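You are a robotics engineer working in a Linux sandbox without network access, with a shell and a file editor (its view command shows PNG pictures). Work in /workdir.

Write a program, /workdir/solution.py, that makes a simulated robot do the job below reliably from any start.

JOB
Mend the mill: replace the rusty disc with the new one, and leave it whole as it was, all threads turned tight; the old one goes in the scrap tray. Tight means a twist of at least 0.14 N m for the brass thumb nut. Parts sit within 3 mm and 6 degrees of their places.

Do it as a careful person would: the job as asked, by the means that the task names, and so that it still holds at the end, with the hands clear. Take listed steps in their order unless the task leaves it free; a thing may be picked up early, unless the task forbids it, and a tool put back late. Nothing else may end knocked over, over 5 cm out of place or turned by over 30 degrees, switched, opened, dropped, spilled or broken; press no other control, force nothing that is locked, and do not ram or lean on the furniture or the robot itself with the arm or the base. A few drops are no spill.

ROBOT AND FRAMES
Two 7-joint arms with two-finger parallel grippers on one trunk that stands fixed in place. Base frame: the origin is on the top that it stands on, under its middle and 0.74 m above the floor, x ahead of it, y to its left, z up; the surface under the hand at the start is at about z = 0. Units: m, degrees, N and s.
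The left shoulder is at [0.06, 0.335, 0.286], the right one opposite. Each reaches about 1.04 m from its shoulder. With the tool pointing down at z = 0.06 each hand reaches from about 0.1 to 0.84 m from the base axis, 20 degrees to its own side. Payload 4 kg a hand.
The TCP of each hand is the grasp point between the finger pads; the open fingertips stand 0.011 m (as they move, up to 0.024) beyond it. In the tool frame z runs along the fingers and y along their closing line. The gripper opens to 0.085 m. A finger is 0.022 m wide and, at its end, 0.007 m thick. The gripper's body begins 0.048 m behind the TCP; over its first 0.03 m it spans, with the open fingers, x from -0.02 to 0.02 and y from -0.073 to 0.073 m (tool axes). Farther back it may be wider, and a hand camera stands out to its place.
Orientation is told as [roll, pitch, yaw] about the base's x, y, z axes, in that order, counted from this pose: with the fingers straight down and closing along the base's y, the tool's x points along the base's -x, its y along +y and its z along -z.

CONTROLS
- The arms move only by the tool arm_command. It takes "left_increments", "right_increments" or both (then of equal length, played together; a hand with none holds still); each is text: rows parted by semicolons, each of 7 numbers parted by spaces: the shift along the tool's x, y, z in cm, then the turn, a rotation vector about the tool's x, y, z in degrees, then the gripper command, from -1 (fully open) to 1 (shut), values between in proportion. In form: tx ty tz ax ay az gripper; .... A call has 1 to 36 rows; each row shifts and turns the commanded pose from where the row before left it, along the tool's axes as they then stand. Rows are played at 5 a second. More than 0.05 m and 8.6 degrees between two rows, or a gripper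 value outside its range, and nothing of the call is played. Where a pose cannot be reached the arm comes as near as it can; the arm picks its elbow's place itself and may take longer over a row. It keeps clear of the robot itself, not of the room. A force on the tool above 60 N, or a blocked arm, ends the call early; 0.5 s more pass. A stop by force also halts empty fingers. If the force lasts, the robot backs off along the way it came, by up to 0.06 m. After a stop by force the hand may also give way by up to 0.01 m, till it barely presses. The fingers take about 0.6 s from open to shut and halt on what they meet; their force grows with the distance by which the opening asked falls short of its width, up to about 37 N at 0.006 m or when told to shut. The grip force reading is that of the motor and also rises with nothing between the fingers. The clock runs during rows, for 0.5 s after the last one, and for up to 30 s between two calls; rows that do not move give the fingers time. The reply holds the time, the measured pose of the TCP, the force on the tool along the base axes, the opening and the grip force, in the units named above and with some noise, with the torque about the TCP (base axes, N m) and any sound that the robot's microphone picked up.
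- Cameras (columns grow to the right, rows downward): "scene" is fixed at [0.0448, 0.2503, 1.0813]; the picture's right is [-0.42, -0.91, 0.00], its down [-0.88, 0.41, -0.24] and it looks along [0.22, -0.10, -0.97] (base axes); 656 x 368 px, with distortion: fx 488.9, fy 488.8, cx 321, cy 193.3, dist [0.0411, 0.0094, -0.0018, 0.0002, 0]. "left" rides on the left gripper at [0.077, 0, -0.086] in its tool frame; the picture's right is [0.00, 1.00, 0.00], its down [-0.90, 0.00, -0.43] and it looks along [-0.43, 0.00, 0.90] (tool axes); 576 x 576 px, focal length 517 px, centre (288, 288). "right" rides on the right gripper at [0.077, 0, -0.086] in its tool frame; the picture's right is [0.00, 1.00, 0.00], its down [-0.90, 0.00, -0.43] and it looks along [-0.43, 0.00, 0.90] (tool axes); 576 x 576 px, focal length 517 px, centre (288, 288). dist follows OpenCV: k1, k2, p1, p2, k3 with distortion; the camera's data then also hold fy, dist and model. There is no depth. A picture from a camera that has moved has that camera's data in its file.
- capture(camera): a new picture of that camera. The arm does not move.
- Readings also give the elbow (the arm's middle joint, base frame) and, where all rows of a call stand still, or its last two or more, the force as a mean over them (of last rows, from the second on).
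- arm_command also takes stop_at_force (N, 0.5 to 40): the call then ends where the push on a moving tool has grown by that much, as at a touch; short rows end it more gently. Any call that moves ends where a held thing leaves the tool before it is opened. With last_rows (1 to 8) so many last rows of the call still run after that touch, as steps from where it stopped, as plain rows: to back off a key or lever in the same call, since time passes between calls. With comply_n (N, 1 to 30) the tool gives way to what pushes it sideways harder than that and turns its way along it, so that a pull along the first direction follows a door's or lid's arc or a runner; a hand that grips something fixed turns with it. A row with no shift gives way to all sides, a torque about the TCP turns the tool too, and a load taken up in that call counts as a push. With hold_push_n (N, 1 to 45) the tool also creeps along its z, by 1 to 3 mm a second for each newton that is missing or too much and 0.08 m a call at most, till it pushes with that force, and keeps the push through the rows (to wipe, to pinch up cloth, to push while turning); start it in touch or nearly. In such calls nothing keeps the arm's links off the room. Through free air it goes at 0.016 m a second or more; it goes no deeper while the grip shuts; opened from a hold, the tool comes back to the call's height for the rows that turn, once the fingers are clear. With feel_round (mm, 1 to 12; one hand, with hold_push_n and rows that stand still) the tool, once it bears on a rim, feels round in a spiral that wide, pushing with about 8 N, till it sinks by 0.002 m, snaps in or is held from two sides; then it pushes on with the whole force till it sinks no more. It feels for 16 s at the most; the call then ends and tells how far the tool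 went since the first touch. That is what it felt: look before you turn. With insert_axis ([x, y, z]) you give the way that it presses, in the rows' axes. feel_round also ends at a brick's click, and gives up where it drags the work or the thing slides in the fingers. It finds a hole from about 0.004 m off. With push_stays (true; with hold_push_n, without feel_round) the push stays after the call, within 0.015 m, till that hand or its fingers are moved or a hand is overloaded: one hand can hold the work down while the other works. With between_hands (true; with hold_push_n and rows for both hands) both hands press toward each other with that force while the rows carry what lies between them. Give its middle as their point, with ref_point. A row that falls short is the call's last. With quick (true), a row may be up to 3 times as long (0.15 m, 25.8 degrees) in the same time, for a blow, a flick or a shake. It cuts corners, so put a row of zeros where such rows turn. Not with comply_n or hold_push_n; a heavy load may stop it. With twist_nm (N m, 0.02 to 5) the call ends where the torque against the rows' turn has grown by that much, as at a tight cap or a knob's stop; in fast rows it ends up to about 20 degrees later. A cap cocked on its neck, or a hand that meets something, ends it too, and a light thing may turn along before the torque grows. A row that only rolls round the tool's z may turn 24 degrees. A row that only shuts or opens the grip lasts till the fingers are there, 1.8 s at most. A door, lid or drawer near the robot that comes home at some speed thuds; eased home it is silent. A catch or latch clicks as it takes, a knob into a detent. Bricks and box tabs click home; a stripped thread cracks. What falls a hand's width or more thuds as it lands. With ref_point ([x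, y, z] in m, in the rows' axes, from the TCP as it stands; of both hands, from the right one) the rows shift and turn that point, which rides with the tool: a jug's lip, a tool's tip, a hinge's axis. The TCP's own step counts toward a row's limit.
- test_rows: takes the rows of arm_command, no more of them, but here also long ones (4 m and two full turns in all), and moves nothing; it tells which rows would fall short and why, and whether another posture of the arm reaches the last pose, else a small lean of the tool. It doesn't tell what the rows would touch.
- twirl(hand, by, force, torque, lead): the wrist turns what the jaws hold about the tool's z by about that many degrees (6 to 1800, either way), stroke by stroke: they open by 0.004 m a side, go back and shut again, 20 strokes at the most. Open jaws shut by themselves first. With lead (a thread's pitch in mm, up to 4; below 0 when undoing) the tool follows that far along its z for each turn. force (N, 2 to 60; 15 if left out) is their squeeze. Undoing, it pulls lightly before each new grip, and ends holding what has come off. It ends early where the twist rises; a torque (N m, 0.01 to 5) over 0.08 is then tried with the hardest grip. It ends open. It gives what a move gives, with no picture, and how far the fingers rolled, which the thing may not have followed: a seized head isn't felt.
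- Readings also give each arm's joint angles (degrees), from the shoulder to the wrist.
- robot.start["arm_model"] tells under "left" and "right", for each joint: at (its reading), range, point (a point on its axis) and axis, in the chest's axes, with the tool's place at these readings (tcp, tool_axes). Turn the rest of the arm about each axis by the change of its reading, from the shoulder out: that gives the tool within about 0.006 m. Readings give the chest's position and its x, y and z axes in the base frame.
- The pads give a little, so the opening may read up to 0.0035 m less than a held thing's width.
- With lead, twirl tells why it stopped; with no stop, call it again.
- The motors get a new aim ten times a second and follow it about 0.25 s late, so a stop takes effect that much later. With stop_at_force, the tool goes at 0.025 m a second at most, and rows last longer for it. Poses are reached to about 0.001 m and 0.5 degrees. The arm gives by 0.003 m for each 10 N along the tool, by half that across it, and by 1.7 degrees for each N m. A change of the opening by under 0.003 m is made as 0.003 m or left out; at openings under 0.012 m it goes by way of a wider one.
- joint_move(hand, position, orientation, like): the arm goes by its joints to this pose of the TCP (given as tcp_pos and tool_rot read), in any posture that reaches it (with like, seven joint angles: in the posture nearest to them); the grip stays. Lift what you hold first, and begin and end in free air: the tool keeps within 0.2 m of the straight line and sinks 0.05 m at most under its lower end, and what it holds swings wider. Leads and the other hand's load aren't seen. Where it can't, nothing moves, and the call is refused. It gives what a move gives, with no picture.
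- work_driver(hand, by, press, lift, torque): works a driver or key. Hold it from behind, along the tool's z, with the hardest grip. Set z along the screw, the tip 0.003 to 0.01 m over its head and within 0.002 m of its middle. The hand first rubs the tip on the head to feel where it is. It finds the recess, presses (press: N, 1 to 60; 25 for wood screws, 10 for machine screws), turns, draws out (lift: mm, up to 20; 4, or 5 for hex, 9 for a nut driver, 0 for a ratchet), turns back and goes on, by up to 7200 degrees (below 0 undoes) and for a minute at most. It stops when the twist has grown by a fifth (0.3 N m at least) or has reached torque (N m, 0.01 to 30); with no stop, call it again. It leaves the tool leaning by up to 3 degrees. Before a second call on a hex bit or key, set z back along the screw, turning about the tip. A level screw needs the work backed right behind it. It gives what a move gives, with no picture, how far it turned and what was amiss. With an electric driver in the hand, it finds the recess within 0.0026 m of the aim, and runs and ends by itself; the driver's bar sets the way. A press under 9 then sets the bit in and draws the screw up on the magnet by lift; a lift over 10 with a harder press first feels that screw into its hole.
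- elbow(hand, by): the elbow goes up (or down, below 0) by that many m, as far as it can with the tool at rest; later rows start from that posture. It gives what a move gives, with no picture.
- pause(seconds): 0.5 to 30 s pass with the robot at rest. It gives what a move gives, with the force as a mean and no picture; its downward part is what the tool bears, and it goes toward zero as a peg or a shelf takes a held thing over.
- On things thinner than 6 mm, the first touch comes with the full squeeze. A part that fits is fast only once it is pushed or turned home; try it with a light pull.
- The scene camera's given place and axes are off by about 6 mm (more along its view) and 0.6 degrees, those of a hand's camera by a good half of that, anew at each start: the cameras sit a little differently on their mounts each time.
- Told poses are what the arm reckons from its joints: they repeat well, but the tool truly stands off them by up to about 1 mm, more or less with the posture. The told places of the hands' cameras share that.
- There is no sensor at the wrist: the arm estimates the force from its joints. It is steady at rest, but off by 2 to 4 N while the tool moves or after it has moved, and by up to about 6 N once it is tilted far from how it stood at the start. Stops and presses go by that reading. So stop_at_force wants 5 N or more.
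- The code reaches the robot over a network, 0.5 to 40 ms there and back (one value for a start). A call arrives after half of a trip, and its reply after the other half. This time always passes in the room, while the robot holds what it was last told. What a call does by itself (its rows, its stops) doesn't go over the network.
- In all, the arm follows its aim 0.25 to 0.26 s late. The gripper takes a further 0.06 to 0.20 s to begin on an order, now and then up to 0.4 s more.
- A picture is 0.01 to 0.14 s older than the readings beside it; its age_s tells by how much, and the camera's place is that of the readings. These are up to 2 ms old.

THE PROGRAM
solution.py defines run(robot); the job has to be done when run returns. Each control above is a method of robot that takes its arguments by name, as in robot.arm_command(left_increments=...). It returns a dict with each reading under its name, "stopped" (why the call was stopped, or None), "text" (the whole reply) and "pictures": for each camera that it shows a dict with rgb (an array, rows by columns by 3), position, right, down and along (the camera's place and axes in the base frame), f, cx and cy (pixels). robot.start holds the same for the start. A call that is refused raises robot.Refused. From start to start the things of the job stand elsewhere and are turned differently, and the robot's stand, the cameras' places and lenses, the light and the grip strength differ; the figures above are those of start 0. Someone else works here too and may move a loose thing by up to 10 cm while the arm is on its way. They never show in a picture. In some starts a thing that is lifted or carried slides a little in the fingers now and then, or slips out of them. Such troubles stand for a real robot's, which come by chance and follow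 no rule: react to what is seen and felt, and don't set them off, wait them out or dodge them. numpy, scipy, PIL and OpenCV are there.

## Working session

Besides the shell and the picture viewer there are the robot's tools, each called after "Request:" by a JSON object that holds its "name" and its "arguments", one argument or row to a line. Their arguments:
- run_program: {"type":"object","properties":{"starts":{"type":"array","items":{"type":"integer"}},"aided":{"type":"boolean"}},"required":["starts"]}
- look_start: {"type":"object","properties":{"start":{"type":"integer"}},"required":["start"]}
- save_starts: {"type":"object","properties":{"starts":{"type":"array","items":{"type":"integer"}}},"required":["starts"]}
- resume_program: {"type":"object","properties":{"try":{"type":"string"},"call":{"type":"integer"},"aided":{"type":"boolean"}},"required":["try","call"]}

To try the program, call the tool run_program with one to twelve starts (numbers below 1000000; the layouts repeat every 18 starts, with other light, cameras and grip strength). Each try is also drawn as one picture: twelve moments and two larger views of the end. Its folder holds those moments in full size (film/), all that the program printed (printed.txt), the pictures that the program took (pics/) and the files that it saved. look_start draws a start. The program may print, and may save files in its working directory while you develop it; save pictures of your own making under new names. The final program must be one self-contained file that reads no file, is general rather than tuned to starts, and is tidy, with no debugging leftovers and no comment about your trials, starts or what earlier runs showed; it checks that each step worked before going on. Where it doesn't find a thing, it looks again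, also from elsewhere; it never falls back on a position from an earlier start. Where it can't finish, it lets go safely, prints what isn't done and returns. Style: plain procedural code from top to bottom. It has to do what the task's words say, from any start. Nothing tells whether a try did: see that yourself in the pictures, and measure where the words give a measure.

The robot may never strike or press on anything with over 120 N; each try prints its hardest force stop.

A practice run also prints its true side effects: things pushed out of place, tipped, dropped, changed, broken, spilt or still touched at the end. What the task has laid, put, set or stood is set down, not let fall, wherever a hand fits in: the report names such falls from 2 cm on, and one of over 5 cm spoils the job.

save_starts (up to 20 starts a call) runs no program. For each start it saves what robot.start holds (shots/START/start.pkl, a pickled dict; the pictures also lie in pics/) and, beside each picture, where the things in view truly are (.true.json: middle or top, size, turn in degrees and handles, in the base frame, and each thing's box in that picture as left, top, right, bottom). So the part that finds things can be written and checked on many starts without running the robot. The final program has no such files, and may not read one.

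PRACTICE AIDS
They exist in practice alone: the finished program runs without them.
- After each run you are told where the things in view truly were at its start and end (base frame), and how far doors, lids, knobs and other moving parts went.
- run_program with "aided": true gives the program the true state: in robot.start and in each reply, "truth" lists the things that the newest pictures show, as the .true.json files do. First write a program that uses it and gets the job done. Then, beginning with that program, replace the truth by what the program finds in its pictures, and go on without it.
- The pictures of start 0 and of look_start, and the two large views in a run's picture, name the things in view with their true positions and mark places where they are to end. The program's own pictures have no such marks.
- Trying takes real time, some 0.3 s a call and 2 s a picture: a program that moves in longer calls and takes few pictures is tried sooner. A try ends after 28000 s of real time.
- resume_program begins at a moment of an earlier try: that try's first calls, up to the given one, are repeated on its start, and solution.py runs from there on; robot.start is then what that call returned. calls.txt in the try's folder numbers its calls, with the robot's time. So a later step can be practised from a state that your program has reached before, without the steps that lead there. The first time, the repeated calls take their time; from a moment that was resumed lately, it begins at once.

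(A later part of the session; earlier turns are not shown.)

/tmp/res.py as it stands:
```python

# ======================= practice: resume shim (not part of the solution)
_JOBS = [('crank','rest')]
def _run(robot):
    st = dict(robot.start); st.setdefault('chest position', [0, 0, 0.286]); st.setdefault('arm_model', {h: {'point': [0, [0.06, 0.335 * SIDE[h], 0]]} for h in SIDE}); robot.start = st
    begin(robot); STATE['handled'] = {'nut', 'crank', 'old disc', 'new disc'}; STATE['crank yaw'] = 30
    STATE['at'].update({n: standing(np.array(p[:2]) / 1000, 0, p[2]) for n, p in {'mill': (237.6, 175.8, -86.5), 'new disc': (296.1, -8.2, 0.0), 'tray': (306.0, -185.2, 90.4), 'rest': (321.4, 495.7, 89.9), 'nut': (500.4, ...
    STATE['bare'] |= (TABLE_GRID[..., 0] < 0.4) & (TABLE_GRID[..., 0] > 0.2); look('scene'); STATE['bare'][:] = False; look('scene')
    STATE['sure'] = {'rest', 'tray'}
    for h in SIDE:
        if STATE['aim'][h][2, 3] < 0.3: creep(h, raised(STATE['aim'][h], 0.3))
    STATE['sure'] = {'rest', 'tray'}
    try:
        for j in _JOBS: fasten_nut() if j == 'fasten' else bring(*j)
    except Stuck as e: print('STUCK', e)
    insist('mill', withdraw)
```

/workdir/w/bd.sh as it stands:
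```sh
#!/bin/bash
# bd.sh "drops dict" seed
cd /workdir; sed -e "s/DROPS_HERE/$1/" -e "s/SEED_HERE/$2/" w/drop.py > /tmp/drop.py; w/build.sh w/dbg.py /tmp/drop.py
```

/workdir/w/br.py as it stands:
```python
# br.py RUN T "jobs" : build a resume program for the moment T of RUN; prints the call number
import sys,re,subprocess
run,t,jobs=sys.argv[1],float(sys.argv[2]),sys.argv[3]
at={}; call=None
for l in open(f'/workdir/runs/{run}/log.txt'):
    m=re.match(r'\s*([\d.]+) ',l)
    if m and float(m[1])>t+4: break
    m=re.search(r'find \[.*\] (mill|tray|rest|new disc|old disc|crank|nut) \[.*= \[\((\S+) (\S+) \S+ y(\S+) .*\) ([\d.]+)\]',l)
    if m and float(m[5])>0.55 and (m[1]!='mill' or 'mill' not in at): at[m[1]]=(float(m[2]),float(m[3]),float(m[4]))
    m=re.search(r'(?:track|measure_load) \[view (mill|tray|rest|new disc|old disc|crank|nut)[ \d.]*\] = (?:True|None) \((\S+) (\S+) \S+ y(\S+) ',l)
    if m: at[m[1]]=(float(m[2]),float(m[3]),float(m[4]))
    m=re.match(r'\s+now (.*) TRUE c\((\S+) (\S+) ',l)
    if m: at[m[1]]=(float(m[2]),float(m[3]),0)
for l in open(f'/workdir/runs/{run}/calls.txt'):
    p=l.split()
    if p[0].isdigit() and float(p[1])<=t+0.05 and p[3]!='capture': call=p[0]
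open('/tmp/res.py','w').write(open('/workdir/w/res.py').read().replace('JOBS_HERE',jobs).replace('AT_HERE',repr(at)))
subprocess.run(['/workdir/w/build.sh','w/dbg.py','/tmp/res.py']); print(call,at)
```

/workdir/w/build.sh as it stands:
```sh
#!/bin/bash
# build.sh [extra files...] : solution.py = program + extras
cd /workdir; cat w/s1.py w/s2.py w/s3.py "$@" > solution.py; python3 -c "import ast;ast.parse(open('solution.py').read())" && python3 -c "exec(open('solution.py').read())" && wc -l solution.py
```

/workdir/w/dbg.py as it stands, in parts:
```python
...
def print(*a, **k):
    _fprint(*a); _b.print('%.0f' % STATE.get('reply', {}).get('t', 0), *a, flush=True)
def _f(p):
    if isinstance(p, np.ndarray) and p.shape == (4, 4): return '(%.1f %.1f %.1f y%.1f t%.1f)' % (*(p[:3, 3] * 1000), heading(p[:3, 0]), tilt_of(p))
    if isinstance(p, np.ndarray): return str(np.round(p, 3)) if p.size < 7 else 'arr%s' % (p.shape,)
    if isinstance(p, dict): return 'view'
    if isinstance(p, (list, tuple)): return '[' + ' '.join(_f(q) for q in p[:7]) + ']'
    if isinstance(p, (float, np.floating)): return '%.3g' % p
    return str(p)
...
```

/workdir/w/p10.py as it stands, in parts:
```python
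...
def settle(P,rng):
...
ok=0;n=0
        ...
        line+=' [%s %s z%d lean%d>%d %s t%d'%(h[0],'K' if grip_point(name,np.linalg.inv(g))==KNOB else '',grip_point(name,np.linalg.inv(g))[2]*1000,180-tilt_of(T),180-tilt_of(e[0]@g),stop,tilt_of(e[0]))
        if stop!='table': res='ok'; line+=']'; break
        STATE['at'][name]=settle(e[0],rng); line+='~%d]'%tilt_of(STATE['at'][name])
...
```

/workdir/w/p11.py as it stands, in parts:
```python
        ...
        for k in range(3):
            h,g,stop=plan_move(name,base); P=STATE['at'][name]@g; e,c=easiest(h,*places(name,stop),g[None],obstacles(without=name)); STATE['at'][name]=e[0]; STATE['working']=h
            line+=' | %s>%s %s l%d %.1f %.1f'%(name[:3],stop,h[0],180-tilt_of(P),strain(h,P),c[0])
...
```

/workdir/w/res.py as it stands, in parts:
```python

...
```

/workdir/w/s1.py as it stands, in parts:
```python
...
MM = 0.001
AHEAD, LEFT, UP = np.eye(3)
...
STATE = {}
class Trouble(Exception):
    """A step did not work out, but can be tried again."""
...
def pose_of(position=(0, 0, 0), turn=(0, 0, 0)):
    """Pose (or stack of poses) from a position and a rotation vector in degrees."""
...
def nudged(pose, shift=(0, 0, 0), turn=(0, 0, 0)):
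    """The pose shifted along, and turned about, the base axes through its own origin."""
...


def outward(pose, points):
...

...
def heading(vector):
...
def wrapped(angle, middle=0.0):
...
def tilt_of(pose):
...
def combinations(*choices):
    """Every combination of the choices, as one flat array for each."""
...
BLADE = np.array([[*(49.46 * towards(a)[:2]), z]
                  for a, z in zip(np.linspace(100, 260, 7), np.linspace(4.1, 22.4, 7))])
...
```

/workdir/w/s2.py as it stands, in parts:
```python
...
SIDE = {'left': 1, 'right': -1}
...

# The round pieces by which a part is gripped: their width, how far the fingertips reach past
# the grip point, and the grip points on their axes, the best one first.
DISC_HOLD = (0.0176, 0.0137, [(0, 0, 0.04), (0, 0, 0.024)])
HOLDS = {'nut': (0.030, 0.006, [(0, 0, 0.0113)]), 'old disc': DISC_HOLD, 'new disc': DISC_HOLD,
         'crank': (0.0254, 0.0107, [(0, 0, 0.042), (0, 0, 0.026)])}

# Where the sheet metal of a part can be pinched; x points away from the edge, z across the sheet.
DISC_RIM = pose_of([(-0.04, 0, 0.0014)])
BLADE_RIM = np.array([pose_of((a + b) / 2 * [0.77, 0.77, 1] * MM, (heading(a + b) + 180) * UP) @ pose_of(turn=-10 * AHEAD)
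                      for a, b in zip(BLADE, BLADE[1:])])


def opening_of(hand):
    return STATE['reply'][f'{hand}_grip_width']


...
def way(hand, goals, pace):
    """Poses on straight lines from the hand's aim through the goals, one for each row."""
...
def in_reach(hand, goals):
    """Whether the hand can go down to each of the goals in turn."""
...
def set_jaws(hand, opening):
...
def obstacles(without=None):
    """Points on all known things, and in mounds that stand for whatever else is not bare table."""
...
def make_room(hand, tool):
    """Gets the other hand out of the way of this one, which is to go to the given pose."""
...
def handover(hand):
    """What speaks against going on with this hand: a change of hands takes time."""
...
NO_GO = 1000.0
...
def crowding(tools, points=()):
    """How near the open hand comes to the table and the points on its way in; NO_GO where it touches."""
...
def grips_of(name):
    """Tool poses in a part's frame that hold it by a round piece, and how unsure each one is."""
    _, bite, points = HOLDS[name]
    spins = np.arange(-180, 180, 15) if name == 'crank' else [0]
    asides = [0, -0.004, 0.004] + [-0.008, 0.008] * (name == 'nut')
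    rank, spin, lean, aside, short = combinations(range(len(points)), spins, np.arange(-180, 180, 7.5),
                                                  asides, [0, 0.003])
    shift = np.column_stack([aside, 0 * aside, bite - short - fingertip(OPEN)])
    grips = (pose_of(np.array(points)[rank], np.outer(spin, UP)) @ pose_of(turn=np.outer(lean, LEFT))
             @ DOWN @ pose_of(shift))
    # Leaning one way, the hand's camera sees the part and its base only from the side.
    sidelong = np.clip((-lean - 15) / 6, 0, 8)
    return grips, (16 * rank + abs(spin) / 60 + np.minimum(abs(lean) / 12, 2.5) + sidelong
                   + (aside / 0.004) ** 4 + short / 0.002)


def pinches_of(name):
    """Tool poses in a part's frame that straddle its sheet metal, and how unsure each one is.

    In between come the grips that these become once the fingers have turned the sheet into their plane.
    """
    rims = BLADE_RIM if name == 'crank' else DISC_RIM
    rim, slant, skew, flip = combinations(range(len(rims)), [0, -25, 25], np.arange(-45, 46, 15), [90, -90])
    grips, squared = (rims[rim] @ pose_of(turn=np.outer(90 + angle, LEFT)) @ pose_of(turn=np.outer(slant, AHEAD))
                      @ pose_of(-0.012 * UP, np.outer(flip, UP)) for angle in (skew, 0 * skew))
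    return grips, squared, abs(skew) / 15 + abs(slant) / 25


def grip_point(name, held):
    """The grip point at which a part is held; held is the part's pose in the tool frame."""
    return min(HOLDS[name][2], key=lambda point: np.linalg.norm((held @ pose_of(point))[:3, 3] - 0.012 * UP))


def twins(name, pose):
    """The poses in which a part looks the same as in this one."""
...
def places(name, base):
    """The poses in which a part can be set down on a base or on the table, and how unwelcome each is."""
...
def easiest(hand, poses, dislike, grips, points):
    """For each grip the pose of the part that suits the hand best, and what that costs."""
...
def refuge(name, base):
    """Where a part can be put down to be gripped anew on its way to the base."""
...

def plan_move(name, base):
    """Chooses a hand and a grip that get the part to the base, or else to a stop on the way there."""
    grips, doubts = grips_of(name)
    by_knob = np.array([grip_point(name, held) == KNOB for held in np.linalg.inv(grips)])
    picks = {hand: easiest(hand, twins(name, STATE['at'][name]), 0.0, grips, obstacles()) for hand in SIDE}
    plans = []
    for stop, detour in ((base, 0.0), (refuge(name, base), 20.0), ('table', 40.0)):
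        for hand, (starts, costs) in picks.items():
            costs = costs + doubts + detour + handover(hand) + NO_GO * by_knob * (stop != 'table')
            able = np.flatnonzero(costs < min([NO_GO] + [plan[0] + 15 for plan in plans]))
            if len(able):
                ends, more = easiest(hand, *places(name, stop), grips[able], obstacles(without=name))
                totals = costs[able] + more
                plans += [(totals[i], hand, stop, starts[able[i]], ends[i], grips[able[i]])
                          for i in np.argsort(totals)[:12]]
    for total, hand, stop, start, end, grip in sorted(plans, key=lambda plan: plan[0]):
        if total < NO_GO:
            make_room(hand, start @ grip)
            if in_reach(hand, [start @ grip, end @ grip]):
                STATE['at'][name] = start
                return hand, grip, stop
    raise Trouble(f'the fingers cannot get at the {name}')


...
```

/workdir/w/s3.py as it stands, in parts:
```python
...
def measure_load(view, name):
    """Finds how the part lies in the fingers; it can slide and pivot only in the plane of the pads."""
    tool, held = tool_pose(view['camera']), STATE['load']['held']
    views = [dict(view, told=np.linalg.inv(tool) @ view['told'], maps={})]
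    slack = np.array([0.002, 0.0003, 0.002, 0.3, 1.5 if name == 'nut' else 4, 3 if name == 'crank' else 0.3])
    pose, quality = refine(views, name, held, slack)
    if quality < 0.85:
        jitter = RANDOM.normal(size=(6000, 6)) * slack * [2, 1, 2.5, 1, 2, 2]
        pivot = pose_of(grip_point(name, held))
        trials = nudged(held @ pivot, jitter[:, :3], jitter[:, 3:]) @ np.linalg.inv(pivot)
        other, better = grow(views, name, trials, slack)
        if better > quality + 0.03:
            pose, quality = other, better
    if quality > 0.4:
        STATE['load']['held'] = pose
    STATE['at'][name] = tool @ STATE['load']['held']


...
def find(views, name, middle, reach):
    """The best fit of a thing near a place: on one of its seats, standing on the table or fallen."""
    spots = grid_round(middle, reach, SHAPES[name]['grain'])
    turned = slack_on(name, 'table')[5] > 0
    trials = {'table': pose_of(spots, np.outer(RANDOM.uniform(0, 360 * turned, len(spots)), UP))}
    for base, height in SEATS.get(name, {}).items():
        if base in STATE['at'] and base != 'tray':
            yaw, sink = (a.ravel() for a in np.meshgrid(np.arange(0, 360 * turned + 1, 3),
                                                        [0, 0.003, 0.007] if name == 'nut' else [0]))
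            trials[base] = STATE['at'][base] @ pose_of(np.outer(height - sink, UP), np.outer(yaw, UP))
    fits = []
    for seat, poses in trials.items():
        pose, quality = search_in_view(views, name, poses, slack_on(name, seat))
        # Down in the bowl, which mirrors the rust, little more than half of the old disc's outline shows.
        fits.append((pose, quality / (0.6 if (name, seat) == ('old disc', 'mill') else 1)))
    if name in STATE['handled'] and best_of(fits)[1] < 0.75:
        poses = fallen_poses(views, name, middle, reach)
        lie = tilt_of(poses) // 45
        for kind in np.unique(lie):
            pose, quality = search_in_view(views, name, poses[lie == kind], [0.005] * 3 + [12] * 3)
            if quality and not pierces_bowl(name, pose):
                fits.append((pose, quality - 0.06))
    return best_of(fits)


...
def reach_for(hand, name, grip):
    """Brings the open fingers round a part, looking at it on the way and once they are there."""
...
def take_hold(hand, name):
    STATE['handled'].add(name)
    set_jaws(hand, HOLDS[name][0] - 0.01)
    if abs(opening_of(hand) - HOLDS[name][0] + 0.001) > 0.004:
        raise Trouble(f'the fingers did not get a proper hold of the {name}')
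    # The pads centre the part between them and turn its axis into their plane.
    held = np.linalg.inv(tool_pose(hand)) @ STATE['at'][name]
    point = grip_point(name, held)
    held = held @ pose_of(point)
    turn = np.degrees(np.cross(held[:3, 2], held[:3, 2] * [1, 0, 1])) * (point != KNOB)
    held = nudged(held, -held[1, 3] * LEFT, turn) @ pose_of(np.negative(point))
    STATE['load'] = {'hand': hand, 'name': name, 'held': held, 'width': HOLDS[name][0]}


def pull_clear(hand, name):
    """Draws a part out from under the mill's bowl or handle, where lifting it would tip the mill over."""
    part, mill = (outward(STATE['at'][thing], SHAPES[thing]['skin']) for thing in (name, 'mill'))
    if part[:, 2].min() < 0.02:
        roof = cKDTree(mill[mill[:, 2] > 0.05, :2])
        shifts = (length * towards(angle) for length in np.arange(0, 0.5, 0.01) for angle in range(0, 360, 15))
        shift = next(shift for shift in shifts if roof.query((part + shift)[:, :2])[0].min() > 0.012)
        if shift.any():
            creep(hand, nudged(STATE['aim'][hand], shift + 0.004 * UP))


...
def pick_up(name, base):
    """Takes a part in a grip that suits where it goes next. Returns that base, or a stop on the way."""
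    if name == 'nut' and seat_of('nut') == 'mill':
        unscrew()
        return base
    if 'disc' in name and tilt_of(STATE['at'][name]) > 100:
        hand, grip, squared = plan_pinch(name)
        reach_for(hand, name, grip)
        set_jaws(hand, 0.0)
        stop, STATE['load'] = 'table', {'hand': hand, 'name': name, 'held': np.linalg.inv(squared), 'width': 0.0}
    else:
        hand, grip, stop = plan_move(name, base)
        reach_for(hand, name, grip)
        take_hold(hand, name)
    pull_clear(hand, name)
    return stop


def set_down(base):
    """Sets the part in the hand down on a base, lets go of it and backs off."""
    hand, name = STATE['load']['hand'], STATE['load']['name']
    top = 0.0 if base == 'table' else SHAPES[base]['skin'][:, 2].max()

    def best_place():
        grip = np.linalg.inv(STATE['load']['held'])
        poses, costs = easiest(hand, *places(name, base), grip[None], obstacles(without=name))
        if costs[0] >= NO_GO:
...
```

```bash
cd /workdir; python3 - <<'E'
s=open('w/s2.py').read()
old=s[s.index("# The round pieces by which"):s.index("def opening_of")]
new='''# The round pieces by which a part is gripped: their width, how far the fingertips reach past
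# the grip point, and the grip points on their axes, the best one first.
DISC_HOLD = (0.0176, 0.0137, [(0, 0, 0.04), (0, 0, 0.024)])
HOLDS = {'nut': (0.030, 0.006, [(0, 0, 0.0113)]), 'old disc': DISC_HOLD, 'new disc': DISC_HOLD,
         'crank': (0.0254, 0.0107, [(0, 0, 0.042), (0, 0, 0.026)])}

# Where the sheet metal of a fallen part can be pinched; x points away from the edge, z across the sheet.
FACETS = (BLADE[1:] + BLADE[:-1]) / 2 * [0.77, 0.77, 1] * MM
DISC_RIM = pose_of([(-0.04, 0, 0.0014)])
RIMS = {'old disc': DISC_RIM, 'new disc': DISC_RIM,
        'crank': pose_of(FACETS, np.outer(heading(-FACETS), UP)) @ pose_of(turn=-10 * AHEAD)}


'''
s=s.replace(old,new)
old=s[s.index("def pinches_of"):s.index("def grip_point")]
new='''def pinches_of(name):
    """Tool poses that straddle a part's sheet metal, the same once it lies flat in the pads, and doubts."""
    rim, slant, skew, flip = combinations(range(len(RIMS[name])), [0, -25, 25], range(-45, 46, 15), [90, -90])
    grips, flat = (RIMS[name][rim] @ pose_of(turn=np.outer(90 + angle, LEFT)) @ pose_of(turn=np.outer(slant, UP * 0 + AHEAD))
                   @ pose_of(-0.012 * UP, np.outer(flip, UP)) for angle in (skew, 0 * skew))
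    return grips, flat, abs(skew) / 15 + abs(slant) / 25


'''.replace("UP * 0 + AHEAD","AHEAD")
s=s.replace(old,new)
old=s[s.index("def plan_move"):]
new='''def plans_for(hand, name, stop, pinch, limit):
    """The best ways for a hand to take a part to a stop, as far as picking it up costs less than the limit."""
    grips, holds, doubts = pinches_of(name) if pinch else grips_of(name)
    starts, costs = easiest(hand, twins(name, STATE['at'][name]), 0.0, grips, obstacles())
    able = costs + doubts < limit
    if not able.any():
        return []
    ends, more = easiest(hand, *places(name, stop), holds[able], obstacles(without=name))
    ways = zip((costs + doubts)[able] + more + handover(hand), starts[able], grips[able], holds[able], ends)
    return [{'cost': cost, 'hand': hand, 'stop': stop, 'pinch': pinch, 'start': start, 'grip': grip, 'hold': hold,
             'end': end} for cost, start, grip, hold, end in sorted(ways, key=lambda way: way[0])[:12]]


def plan_move(name, base):
    """Chooses a hand and a grip that get the part to the base, or else to a stop on the way there."""
    options = [(base, False, 0), (refuge(name, base), False, 20), ('table', False, 40)]
    plans = []
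    for stop, pinch, detour in options + [('table', True, 38)] * (name in RIMS):
        for hand in SIDE:
            limit = min([NO_GO] + [plan['cost'] + 15 for plan in plans]) - detour
            if limit > 0:
                plans += [dict(plan, cost=plan['cost'] + detour) for plan in plans_for(hand, name, stop, pinch, limit)]
    for plan in sorted(plans, key=lambda plan: plan['cost']):
        if plan['cost'] < NO_GO:
            tools = [plan['start'] @ plan['grip'], plan['end'] @ plan['hold']]
            make_room(plan['hand'], tools[0])
            if in_reach(plan['hand'], tools):
                STATE['at'][name] = plan['start']
                return plan
    raise Trouble(f'the fingers cannot get at the {name}')
'''
s=s.replace(old,new)
s=s.replace('''    """Tool poses in a part's frame that hold it by a round piece, and how unsure each one is."""''','''    """Tool poses in a part's frame that hold it by a round piece, open and shut, and doubts about each."""''')
s=s.replace('''    return grips, (16 * rank + abs(spin) / 60 + np.minimum(abs(lean) / 12, 2.5) + sidelong
                   + (aside / 0.004) ** 4 + short / 0.002)''','''    return grips, grips, (16 * rank + abs(spin) / 60 + np.minimum(abs(lean) / 12, 2.5) + sidelong
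                          + (aside / 0.004) ** 4 + short / 0.002)''')
open('w/s2.py','w').write(s)
s=open('w/s3.py').read()
old=s[s.index("    point = grip_point(name, held)\n"):s.index("def pull_clear")]
new='''    pivot = pose_of(grip_point(name, held))
    held = held @ pivot
    held = nudged(held, -held[1, 3] * LEFT, np.degrees(np.cross(held[:3, 2], held[:3, 2] * [1, 0, 1])))
    STATE['load'] = {'hand': hand, 'name': name, 'held': held @ np.linalg.inv(pivot), 'width': HOLDS[name][0]}


'''
s=s.replace(old,new)
old=s[s.index("    if 'disc' in name and tilt_of"):s.index("def set_down")]
new='''    plan = plan_move(name, base)
    hand = plan['hand']
    reach_for(hand, name, plan['grip'])
    if plan['pinch']:
        set_jaws(hand, 0.0)
        STATE['load'] = {'hand': hand, 'name': name, 'held': np.linalg.inv(plan['hold']), 'width': 0.0}
    else:
        take_hold(hand, name)
    pull_clear(hand, name)
    return plan['stop']


'''
s=s.replace(old,new)
s=s.replace('''            yaw, sink = (a.ravel() for a in np.meshgrid(np.arange(0, 360 * turned + 1, 3),
                                                        [0, 0.003, 0.007] if name == 'nut' else [0]))
''','''            yaw, sink = combinations(range(0, 360 * turned + 1, 3), [0, 0.003, 0.007] if name == 'nut' else [0])
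''')
open('w/s3.py','w').write(s)
s=open('w/p10.py').read()
a=s.index("        try:\n            if 'disc'"); b=s.index("        if stop!='table'")
s=s[:a]+'''        try: p=plan_move(name,base)
        except Trouble: res='NONE'; break
        h,stop,g0,g=p['hand'],p['stop'],p['grip'],p['hold']; e=[p['end']]; T=p['start']@g0
        line+=' [%s %s lean%d>%d %s t%d'%(h[0],'pinch%.0f'%np.degrees(Rotation.from_matrix(g0[:3,:3].T@g[:3,:3]).magnitude()) if p['pinch'] else 'z%d'%(grip_point(name,np.linalg.inv(g))[2]*1000),180-tilt_of(T),180-tilt_of(e[0]@g),stop,tilt_of(e[0]))
'''+s[b:]
open('w/p10.py','w').write(s)
s=open('w/p11.py').read()
s=s.replace("h,g,stop=plan_move(name,base);","p=plan_move(name,base); h,g,stop=p['hand'],p['grip'],p['stop'];")
open('w/p11.py','w').write(s)
s=open('w/dbg.py').read()
s=s.replace("    if isinstance(p, dict): return 'view'","    if isinstance(p, dict): return _f([p[k] for k in ('hand', 'grip', 'stop', 'pinch', 'cost', 'end')]) if 'pinch' in p else 'view'")
open('w/dbg.py','w').write(s)
E
(timeout 560 python3 w/p10.py crank rest 30 1 > /tmp/c.txt 2>&1 &  timeout 560 python3 w/p10.py "old disc" tray 25 1 > /tmp/d.txt 2>&1; wait); cat /tmp/c.txt | cut -c1-230; grep -v ok /tmp/d.txt; head -5 /tmp/d.txt
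```

```text
0 303 at (194.1 238.6 41.8 yaw 157.2 tilt 127.7): [l pinch15 lean32>57 table t30~0] [l z42 lean0>0 rest t0] ok 5s
1 606 at (438.8 339.6 9.8 yaw -145.8 tilt 55.3): [l z42 lean28>37 rest t0] ok 2s
2 101 at (229.7 474.4 41.8 yaw 112 tilt 127.7): NONE 2s
3 404 at (270.1 321.4 9.8 yaw -142.2 tilt 55.3): [l z42 lean46>37 rest t0] ok 1s
4 101 at (237.2 416.8 46.1 yaw 151.7 tilt 135.7): [l pinch15 lean55>63 table t59~0] [l z42 lean0>0 rest t0] ok 3s
5 101 at (156.5 481.2 41.8 yaw -155.4 tilt 127.7): [l pinch15 lean42>59 table t45~0] [l z42 lean0>0 rest t0] ok 3s
6 101 at (353.6 398.2 8.8 yaw -49.9 tilt 48.1): [l z42 lean26>22 rest t0] ok 3s
7 101 at (228.1 487.2 41.8 yaw -121 tilt 127.7): [l pinch15 lean32>57 table t29~0] [l z42 lean0>0 rest t0] ok 3s
8 303 at (517 533.1 47.3 yaw -62.5 tilt 138.3): [l pinch30 lean30>56 table t45~55] [l z42 lean55>0 rest t0] ok 2s
9 606 at (408 267 41.8 yaw -159.5 tilt 127.7): [l pinch15 lean32>57 table t29~0] [l z42 lean0>0 rest t0] ok 3s
10 404 at (455.8 236.2 41.8 yaw -149.2 tilt 127.7): NONE 3s
11 606 at (412.4 279.7 9.8 yaw 74.3 tilt 55.3): [l z42 lean14>45 rest t0] ok 2s
12 303 at (253.5 431 8.8 yaw -122.3 tilt 48.1): [l z42 lean20>29 rest t0] ok 2s
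13 707 at (216.3 346.8 46.1 yaw 43.4 tilt 135.7): NONE 1s
14 404 at (347.6 302.7 41.8 yaw -58.3 tilt 127.7): [l pinch15 lean32>57 table t30~0] [l z42 lean0>0 rest t0] ok 4s
15 909 at (165.5 270.3 41.8 yaw -141 tilt 127.7): NONE 1s
16 606 at (193.6 382.9 9.8 yaw -108.9 tilt 55.3): [l z42 lean49>52 rest t0] ok 1s
17 909 at (265.6 410.6 41.8 yaw 135.9 tilt 127.7): NONE 2s
18 404 at (391.9 325 8.8 yaw 174.3 tilt 48.1): [l z42 lean12>52 rest t0] ok 1s
19 303 at (283.9 401 44.9 yaw 50.3 tilt 133.3): [l z42 lean14>60 table t59~0] [l z42 lean0>0 rest t0] ok 3s
20 303 at (155.4 232.5 8.8 yaw -92 tilt 48.1): [l z42 lean50>7 rest t0] ok 2s
21 303 at (467 143.2 47.3 yaw 83.8 tilt 138.3): [l pinch30 lean30>56 table t45~55] [l z42 lean3>52 rest t0] ok 4s
22 101 at (396.1 469 41.8 yaw -97.7 tilt 127.7): [l pinch15 lean42>59 table t45~0] [l z42 lean0>0 rest t0] ok 3s
23 101 at (302 357.4 9.8 yaw 135.6 tilt 55.3): [l z42 lean50>7 rest t0] ok 1s
24 303 at (527.7 330.5 8.8 yaw 102.5 tilt 48.1): [l z42 lean26>22 rest t0] ok 2s
25 707 at (237.3 337.1 9.8 yaw 32.6 tilt 55.3): [l z42 lean32>22 rest t0] ok 2s
26 707 at (296.7 306.4 41.8 yaw -38.1 tilt 127.7): [l pinch15 lean32>57 table t29~0] [l z42 lean7>7 rest t0] ok 3s
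27 606 at (261.6 317.2 8.8 yaw 152.7 tilt 48.1): [l pinch0 lean38>56 table t30~48] [l z42 lean4>52 rest t0] ok 3s
28 303 at (363.6 366.6 41.8 yaw -133 tilt 127.7): NONE 3s
29 909 at (445.7 397.7 9.8 yaw -0.1 tilt 55.3): [l z42 lean45>15 rest t0] ok 2s
24 of 30 MB 136
25 of 25 MB 133
0 101 at (221.7 -25.5 40.3 yaw 24.6 tilt 132.8): [r pinch15 lean27>60 table t29~0] [r z40 lean0>0 tray t0] ok 3s
1 707 at (423.1 -38 40.3 yaw -6.2 tilt 132.8): [r pinch15 lean29>60 table t29~0] [r z40 lean7>7 tray t0] ok 4s
2 101 at (213 2.8 40.3 yaw 86.1 tilt 132.8): [r pinch45 lean3>60 table t29~0] [r z40 lean0>0 tray t0] ok 5s
3 909 at (372.7 -17.4 40.3 yaw 38.3 tilt 132.8): [r pinch15 lean31>60 table t29~0] [r z40 lean0>0 tray t0] ok 3s
4 101 at (207.8 86.3 40.3 yaw -114.4 tilt 132.8): [r pinch15 lean28>60 table t29~0] [r z40 lean0>0 tray t0] ok 3s
```

```bash
cd /workdir; python3 - <<'E'
s=open('w/s2.py').read()
old=s[s.index("    rim, slant, skew, flip = combinations"):s.index("def grip_point")]
new='''    rim, slant, skew, flip, short = combinations(range(len(RIMS[name])), [0, -25, 25], range(-45, 46, 15),
                                                 [90, -90], [0, 0.005])
    grips, flat = (RIMS[name][rim] @ pose_of(turn=np.outer(90 + angle, LEFT))
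                   @ pose_of(np.outer(angle, AHEAD) * SIGN * 0.2 * MM, np.outer(slant, AHEAD))
                   @ pose_of(np.outer(-0.012 - short, UP), np.outer(flip, UP)) for angle in (skew, 0 * skew))
    return grips, flat, abs(skew) / 15 + abs(slant) / 25 + short / 0.002


'''
s=s.replace(old,new)
for sg in ('1','-1'):
    open('w/s2.py','w').write(s.replace('SIGN',sg))
    import os; os.system('python3 w/p10.py crank rest 30 1 2 10 13 15 17 28 0 | cut -c1-200')
E
```

```text
0 303 at (194.1 238.6 41.8 yaw 157.2 tilt 127.7): [l pinch15 lean32>57 table t30~0] [l z42 lean0>0 rest t0] ok 4s
2 101 at (229.7 474.4 41.8 yaw 112 tilt 127.7): NONE 3s
10 404 at (455.8 236.2 41.8 yaw -149.2 tilt 127.7): NONE 3s
13 707 at (216.3 346.8 46.1 yaw 43.4 tilt 135.7): NONE 1s
15 909 at (165.5 270.3 41.8 yaw -141 tilt 127.7): NONE 1s
17 909 at (265.6 410.6 41.8 yaw 135.9 tilt 127.7): [l pinch30 lean32>59 table t45~0] [l z42 lean0>0 rest t0] ok 4s
28 303 at (363.6 366.6 41.8 yaw -133 tilt 127.7): NONE 2s
2 of 7 MB 136
0 303 at (194.1 238.6 41.8 yaw 157.2 tilt 127.7): [l pinch15 lean32>57 table t30~0] [l z42 lean0>0 rest t0] ok 3s
2 101 at (229.7 474.4 41.8 yaw 112 tilt 127.7): NONE 2s
10 404 at (455.8 236.2 41.8 yaw -149.2 tilt 127.7): NONE 2s
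13 707 at (216.3 346.8 46.1 yaw 43.4 tilt 135.7): NONE 1s
15 909 at (165.5 270.3 41.8 yaw -141 tilt 127.7): NONE 1s
17 909 at (265.6 410.6 41.8 yaw 135.9 tilt 127.7): [l pinch30 lean32>59 table t45~0] [l z42 lean0>0 rest t0] ok 4s
28 303 at (363.6 366.6 41.8 yaw -133 tilt 127.7): NONE 4s
2 of 7 MB 136
```

```bash
cd /workdir; cat > /tmp/t.py <<'E'
import sys; sys.argv=['x','crank','rest','0','1']
exec(open('/workdir/w/p10.py').read())
rng=np.random.default_rng(0)
seen=set()
for k in range(40):
    P=settle(pose_of([0,0,0],Rotation.random(random_state=rng).as_rotvec(degrees=True)),rng); t=int(tilt_of(P))
    if t<100 or t//2 in seen: continue
    seen.add(t//2); P=pose_of(turn=-heading(P[:3,2])*UP)@P; P[:2,3]=0
    print('tilt',t,'up in part',P[2,:3].round(2),'facets z',(P@RIMS['crank'])[:,2,3].round(3)*1000,'facet tilt',tilt_of(P@RIMS['crank']).round())
    for nm,(g,f,d) in (('pinch',pinches_of('crank')),('round',grips_of('crank'))):
        T=P@g; c=crowding(T,outward(P,SK)); ok=(c<NO_GO)&(180-tilt_of(T)<66)
        L=180-tilt_of(T); az=heading(-T[:,:3,2])
        print(nm,ok.sum(),{a:int(L[ok&(abs(wrapped(az-a))<15)].min()) for a in range(-180,180,30) if (ok&(abs(wrapped(az-a))<15)).any()})
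E
python3 /tmp/t.py
```

```text
0 of 0 MB 82
tilt 127 up in part [ 0.28 -0.74 -0.61] facets z [ 9. 11. 18. 29. 41. 50.] facet tilt [128. 132. 136. 138. 137. 134.]
pinch 47 {30: 18, 60: 42, 90: 32, 120: 63}
round 0 {}
tilt 152 up in part [ 0.45  0.05 -0.89] facets z [42. 33. 26. 22. 22. 25.] facet tilt [143. 145. 148. 152. 157. 161.]
pinch 15 {-120: 47, -90: 59}
round 81 {-60: 4, -30: 11, 0: 18, 30: 10, 60: 4, 150: 5}
tilt 137 up in part [ 0.48  0.48 -0.74] facets z [52. 38. 25. 15.  9.  8.] facet tilt [128. 128. 129. 132. 136. 140.]
pinch 33 {-120: 46, -90: 29, -60: 47}
round 33 {30: 20, 60: 28, 90: 20}
tilt 138 up in part [ 0.36  0.56 -0.75] facets z [57. 44. 30. 18. 10.  7.] facet tilt [130. 128. 129. 131. 134. 139.]
pinch 49 {-120: 38, -90: 21, -60: 29, -30: 51}
round 24 {60: 27, 90: 28}
tilt 135 up in part [ 0.59  0.37 -0.72] facets z [46. 32. 20. 11.  8. 10.] facet tilt [126. 126. 128. 132. 136. 141.]
pinch 20 {-120: 38, -90: 46, -60: 64}
round 51 {0: 15, 30: 33, 60: 15, 90: 12, 120: 13, 150: 17}
tilt 133 up in part [ 0.72  0.08 -0.69] facets z [33. 20. 11.  8. 10. 17.] facet tilt [124. 126. 129. 134. 138. 142.]
pinch 4 {-120: 56}
round 154 {-180: 17, -150: 10, -120: 6, -60: 8, -30: 15, 0: 28, 30: 7, 120: 4, 150: 10}
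```

```bash
cd /workdir; python3 - <<'E'
s=open('w/s2.py').read()
old=s[s.index("    rim, slant, skew, flip, short = combinations"):s.index("def grip_point")]
new='''    rim, slant, skew, flip = combinations(range(len(RIMS[name])), range(-100, 101, 25), range(-45, 46, 15), [90, -90])
    grips, flat = (RIMS[name][rim] @ pose_of(turn=np.outer(slant, UP)) @ pose_of(turn=np.outer(90 + angle, LEFT))
                   @ pose_of(-0.012 * UP, np.outer(flip, UP)) for angle in (skew, 0 * skew))
    return grips, flat, abs(skew) / 15 + abs(slant) / 50


'''
s=s.replace(old,new)
open('w/s2.py','w').write(s)
E
python3 /tmp/t.py | grep -v round; python3 w/p10.py crank rest 30 1 2 10 13 15 17 28 0 | cut -c1-200
```

```text
0 of 0 MB 82
tilt 127 up in part [ 0.28 -0.74 -0.61] facets z [ 9. 11. 18. 29. 41. 50.] facet tilt [128. 132. 136. 138. 137. 134.]
pinch 75 {-90: 9, -60: 5, -30: 17, 0: 31, 30: 30, 60: 21, 90: 12, 120: 58}
tilt 152 up in part [ 0.45  0.05 -0.89] facets z [42. 33. 26. 22. 22. 25.] facet tilt [143. 145. 148. 152. 157. 161.]
pinch 37 {-120: 45, -90: 19, -60: 29, -30: 8, 0: 23}
tilt 137 up in part [ 0.48  0.48 -0.74] facets z [52. 38. 25. 15.  9.  8.] facet tilt [128. 128. 129. 132. 136. 140.]
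pinch 70 {-180: 7, -120: 17, -90: 35, -60: 17, -30: 28, 0: 23, 30: 8, 60: 34, 90: 24, 120: 22}
tilt 138 up in part [ 0.36  0.56 -0.75] facets z [57. 44. 30. 18. 10.  7.] facet tilt [130. 128. 129. 131. 134. 139.]
pinch 89 {-120: 9, -90: 27, -60: 36, -30: 11, 0: 39, 30: 27, 60: 14, 90: 33, 120: 11}
tilt 135 up in part [ 0.59  0.37 -0.72] facets z [46. 32. 20. 11.  8. 10.] facet tilt [126. 126. 128. 132. 136. 141.]
pinch 58 {-150: 10, -120: 26, -90: 26, -60: 8, -30: 7, 0: 36, 30: 26, 90: 15, 120: 16}
tilt 133 up in part [ 0.72  0.08 -0.69] facets z [33. 20. 11.  8. 10. 17.] facet tilt [124. 126. 129. 134. 138. 142.]
pinch 27 {-180: 11, -120: 25, -90: 24, -60: 5, -30: 19, 0: 34}
0 303 at (194.1 238.6 41.8 yaw 157.2 tilt 127.7): [l pinch15 lean30>57 table t30~0] [l z42 lean0>0 rest t0] ok 3s
2 101 at (229.7 474.4 41.8 yaw 112 tilt 127.7): [l pinch30 lean32>55 table t29~0] [l z42 lean0>0 rest t0] ok 4s
10 404 at (455.8 236.2 41.8 yaw -149.2 tilt 127.7): [l pinch30 lean32>55 table t29~0] [l z42 lean0>0 rest t0] ok 4s
13 707 at (216.3 346.8 46.1 yaw 43.4 tilt 135.7): [l pinch0 lean36>40 table t59~55] [l z42 lean20>37 rest t0] ok 3s
15 909 at (165.5 270.3 41.8 yaw -141 tilt 127.7): [l pinch45 lean32>55 table t45~0] [l z42 lean0>0 rest t0] ok 3s
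17 909 at (265.6 410.6 41.8 yaw 135.9 tilt 127.7): [l pinch45 lean43>65 table t29~0] [l z42 lean0>0 rest t0] ok 3s
28 303 at (363.6 366.6 41.8 yaw -133 tilt 127.7): [l pinch45 lean33>55 table t45~0] [l z42 lean0>0 rest t0] ok 4s
7 of 7 MB 136
```

```bash
cd /workdir; python3 w/br.py 038_start6 388.1 "[('crank','rest')]"
```

```text
1653 solution.py
145 {'mill': (237.6, 175.8, -86.5), 'new disc': (296.1, -8.2, 0.0), 'tray': (306.0, -185.2, 90.4), 'rest': (321.4, 495.7, 89.9), 'nut': (500.4, 500.0, 90.0), 'crank': (330.0, 323.0, 0)}
```

Request:
{"name": "resume_program", "arguments": {
  "try": "038_start6",
  "call": 145,
  "aided": true
}}

```text
start 6: the program ran to its end; ended at 709 s after 99 calls; force stops 0; side effects: none; picture: runs/042_start6/film.png
truly, at the start (base frame, m): food mill bowl middle [0.238, 0.222, 0.059], turned -86.0 degrees; new disc middle [0.299, -0.001, 0.025], turned -80.0 degrees; mill crank middle [0.238, 0.164, 0.098], turned -86.0 degrees; brass thumb nut middle [0.237, 0.177, 0.116], turned -86.0 degrees; rusty disc middle [0.237, 0.177, 0.075], turned -86.0 degrees; scrap tray top [0.31, -0.18, 0.004], turned -90.0 degrees; crank rest middle [0.32, 0.495, 0.03], turned -90.0 degrees; leaflet middle [0.496, 0.151, 0.133], turned -84.0 degrees; scrap tray middle [0.31, -0.18, 0.011], turned -90.0 degrees
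truly, at the end (base frame, m): food mill bowl middle [0.238, 0.222, 0.059], turned -87.0 degrees; new disc middle [0.299, -0.001, 0.025], turned -80.0 degrees; mill crank middle [0.308, 0.499, 0.058], turned 166.0 degrees; brass thumb nut middle [0.498, 0.5, 0.009], turned -120.0 degrees; rusty disc middle [0.237, 0.177, 0.075], turned -86.0 degrees; scrap tray top [0.31, -0.18, 0.004], turned -90.0 degrees; leaflet middle [0.498, 0.15, 0.133], turned -84.0 degrees; crank rest middle [0.32, 0.495, 0.03], turned -90.0 degrees; scrap tray middle [0.31, -0.18, 0.011], turned -90.0 degrees
```

```bash
cd /workdir; python3 w/show.py 042_start6 0 3000 s | cut -c1-220 | tail -50
```

```text
 392.7 > bring [crank rest]
 427.9 - calibrate [[view view view view view view] arr(11200 4 4)] = True [ 1.18 -1.05 -5.78] [0.49 0.22 0.01] 2.7s
 448.8 - find [[view view view] crank [0.33 0.323 0. ] 0.15] = [(307.1 353.5 42.0 y-111.3 t127.9) 0.417] TRUE c(330 323 19) y-112.0 t127 z[-0.06 0.098] 40.1s
 489.8 < plan_move = [right (-9.2 -43.7 16.3 y-152.9 t67.8) table True 78.8 (140.0 -20.0 20.4 y41.8 t30.0)] 2.8s
 524.5 - calibrate [[view view view view view view] arr(11200 4 4)] = True [ 0.72 -1.39 0.27] [-0.25 -0.21 -0.12] 2.6s
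 543.2 - track [view crank 0.25] = True (306.2 354.1 41.9 y-111.1 t128.0) q 0.45 s0.53 TRUE c(330 323 19) y-112.0 t127 z[-0.06 0.098]
 550.2 > set_down [table]
 556.7 - measure_load [view crank] = None (308.2 351.4 143.3 y-124.5 t100.0) held(-31.3 -21.9 45.2 y-171.5 t96.0) q 0.16 0.69 TRUE c(340 315 148) y-124.0 t100 z[0.074 0.223] 1.6s
 570.8 - measure_load [view crank] = None (140.1 -19.2 209.3 y41.9 t29.3) held(-32.4 -21.9 44.9 y-170.8 t96.6) q 0.59 0.60 TRUE c(134 -6 256) y40.0 t29 z[0.185 0.326] 1.6s
 607.4 - find [[view view view] crank [ 0.14 -0.02 0.021] 0.15] = [(134.5 -30.7 8.2 y16.4 t42.1) 0.624] TRUE c(162 -5 33) y17.0 t42 z[-0.05 0.116] 41.0s
 644.5 < plan_move = [left (-2.3 -2.3 54.2 y-135.0 t165.0) rest False 5.09 (321.4 495.7 15.0 y164.9 t0.0)] 2.5s
 659.9 - track [view crank 0.25] = True (134.3 -31.2 6.9 y16.3 t42.1) q 0.79 TRUE c(162 -5 33) y17.0 t42 z[-0.05 0.116]
 666.2 > set_down [rest]
 671.8 - measure_load [view crank] = None (135.0 -30.8 105.0 y17.0 t41.9) held(10.3 -0.4 52.9 y-134.3 t165.3) q 0.91 TRUE c(163 -5 131) y17.0 t42 z[0.048 0.214]
 683.6 - measure_load [view crank] = None (321.3 496.0 209.6 y170.9 t1.2) held(10.5 -0.4 53.4 y-140.5 t165.0) q 0.45 0.71 TRUE c(308 497 254) y172.0 t0 z[0.211 0.297] 1.5s
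 683.6 - track [view rest 0.45] = True (321.5 495.5 0.0 y89.9 t0.0) q 0.83 TRUE c(320 495 30) y-90.0 t0 z[0.0 0.06]
 701.5 - track [view rest 0.45] = True (321.7 495.5 0.0 y90.1 t0.0) q 0.65 s0.65 TRUE c(320 495 30) y-90.0 t0 z[0.0 0.06]
 701.5 - track [view crank] = True (322.5 495.7 13.9 y166.1 t0.7) q 0.84 TRUE c(308 499 58) y166.0 t1 z[0.014 0.102]
 701.5 > withdraw []
```

```bash
cd /workdir; w/bd.sh "{'nut>table': (1,'lift way way'), 'nut>mill': (1,'way way hover')}" 3
```

```text
1669 solution.py
```

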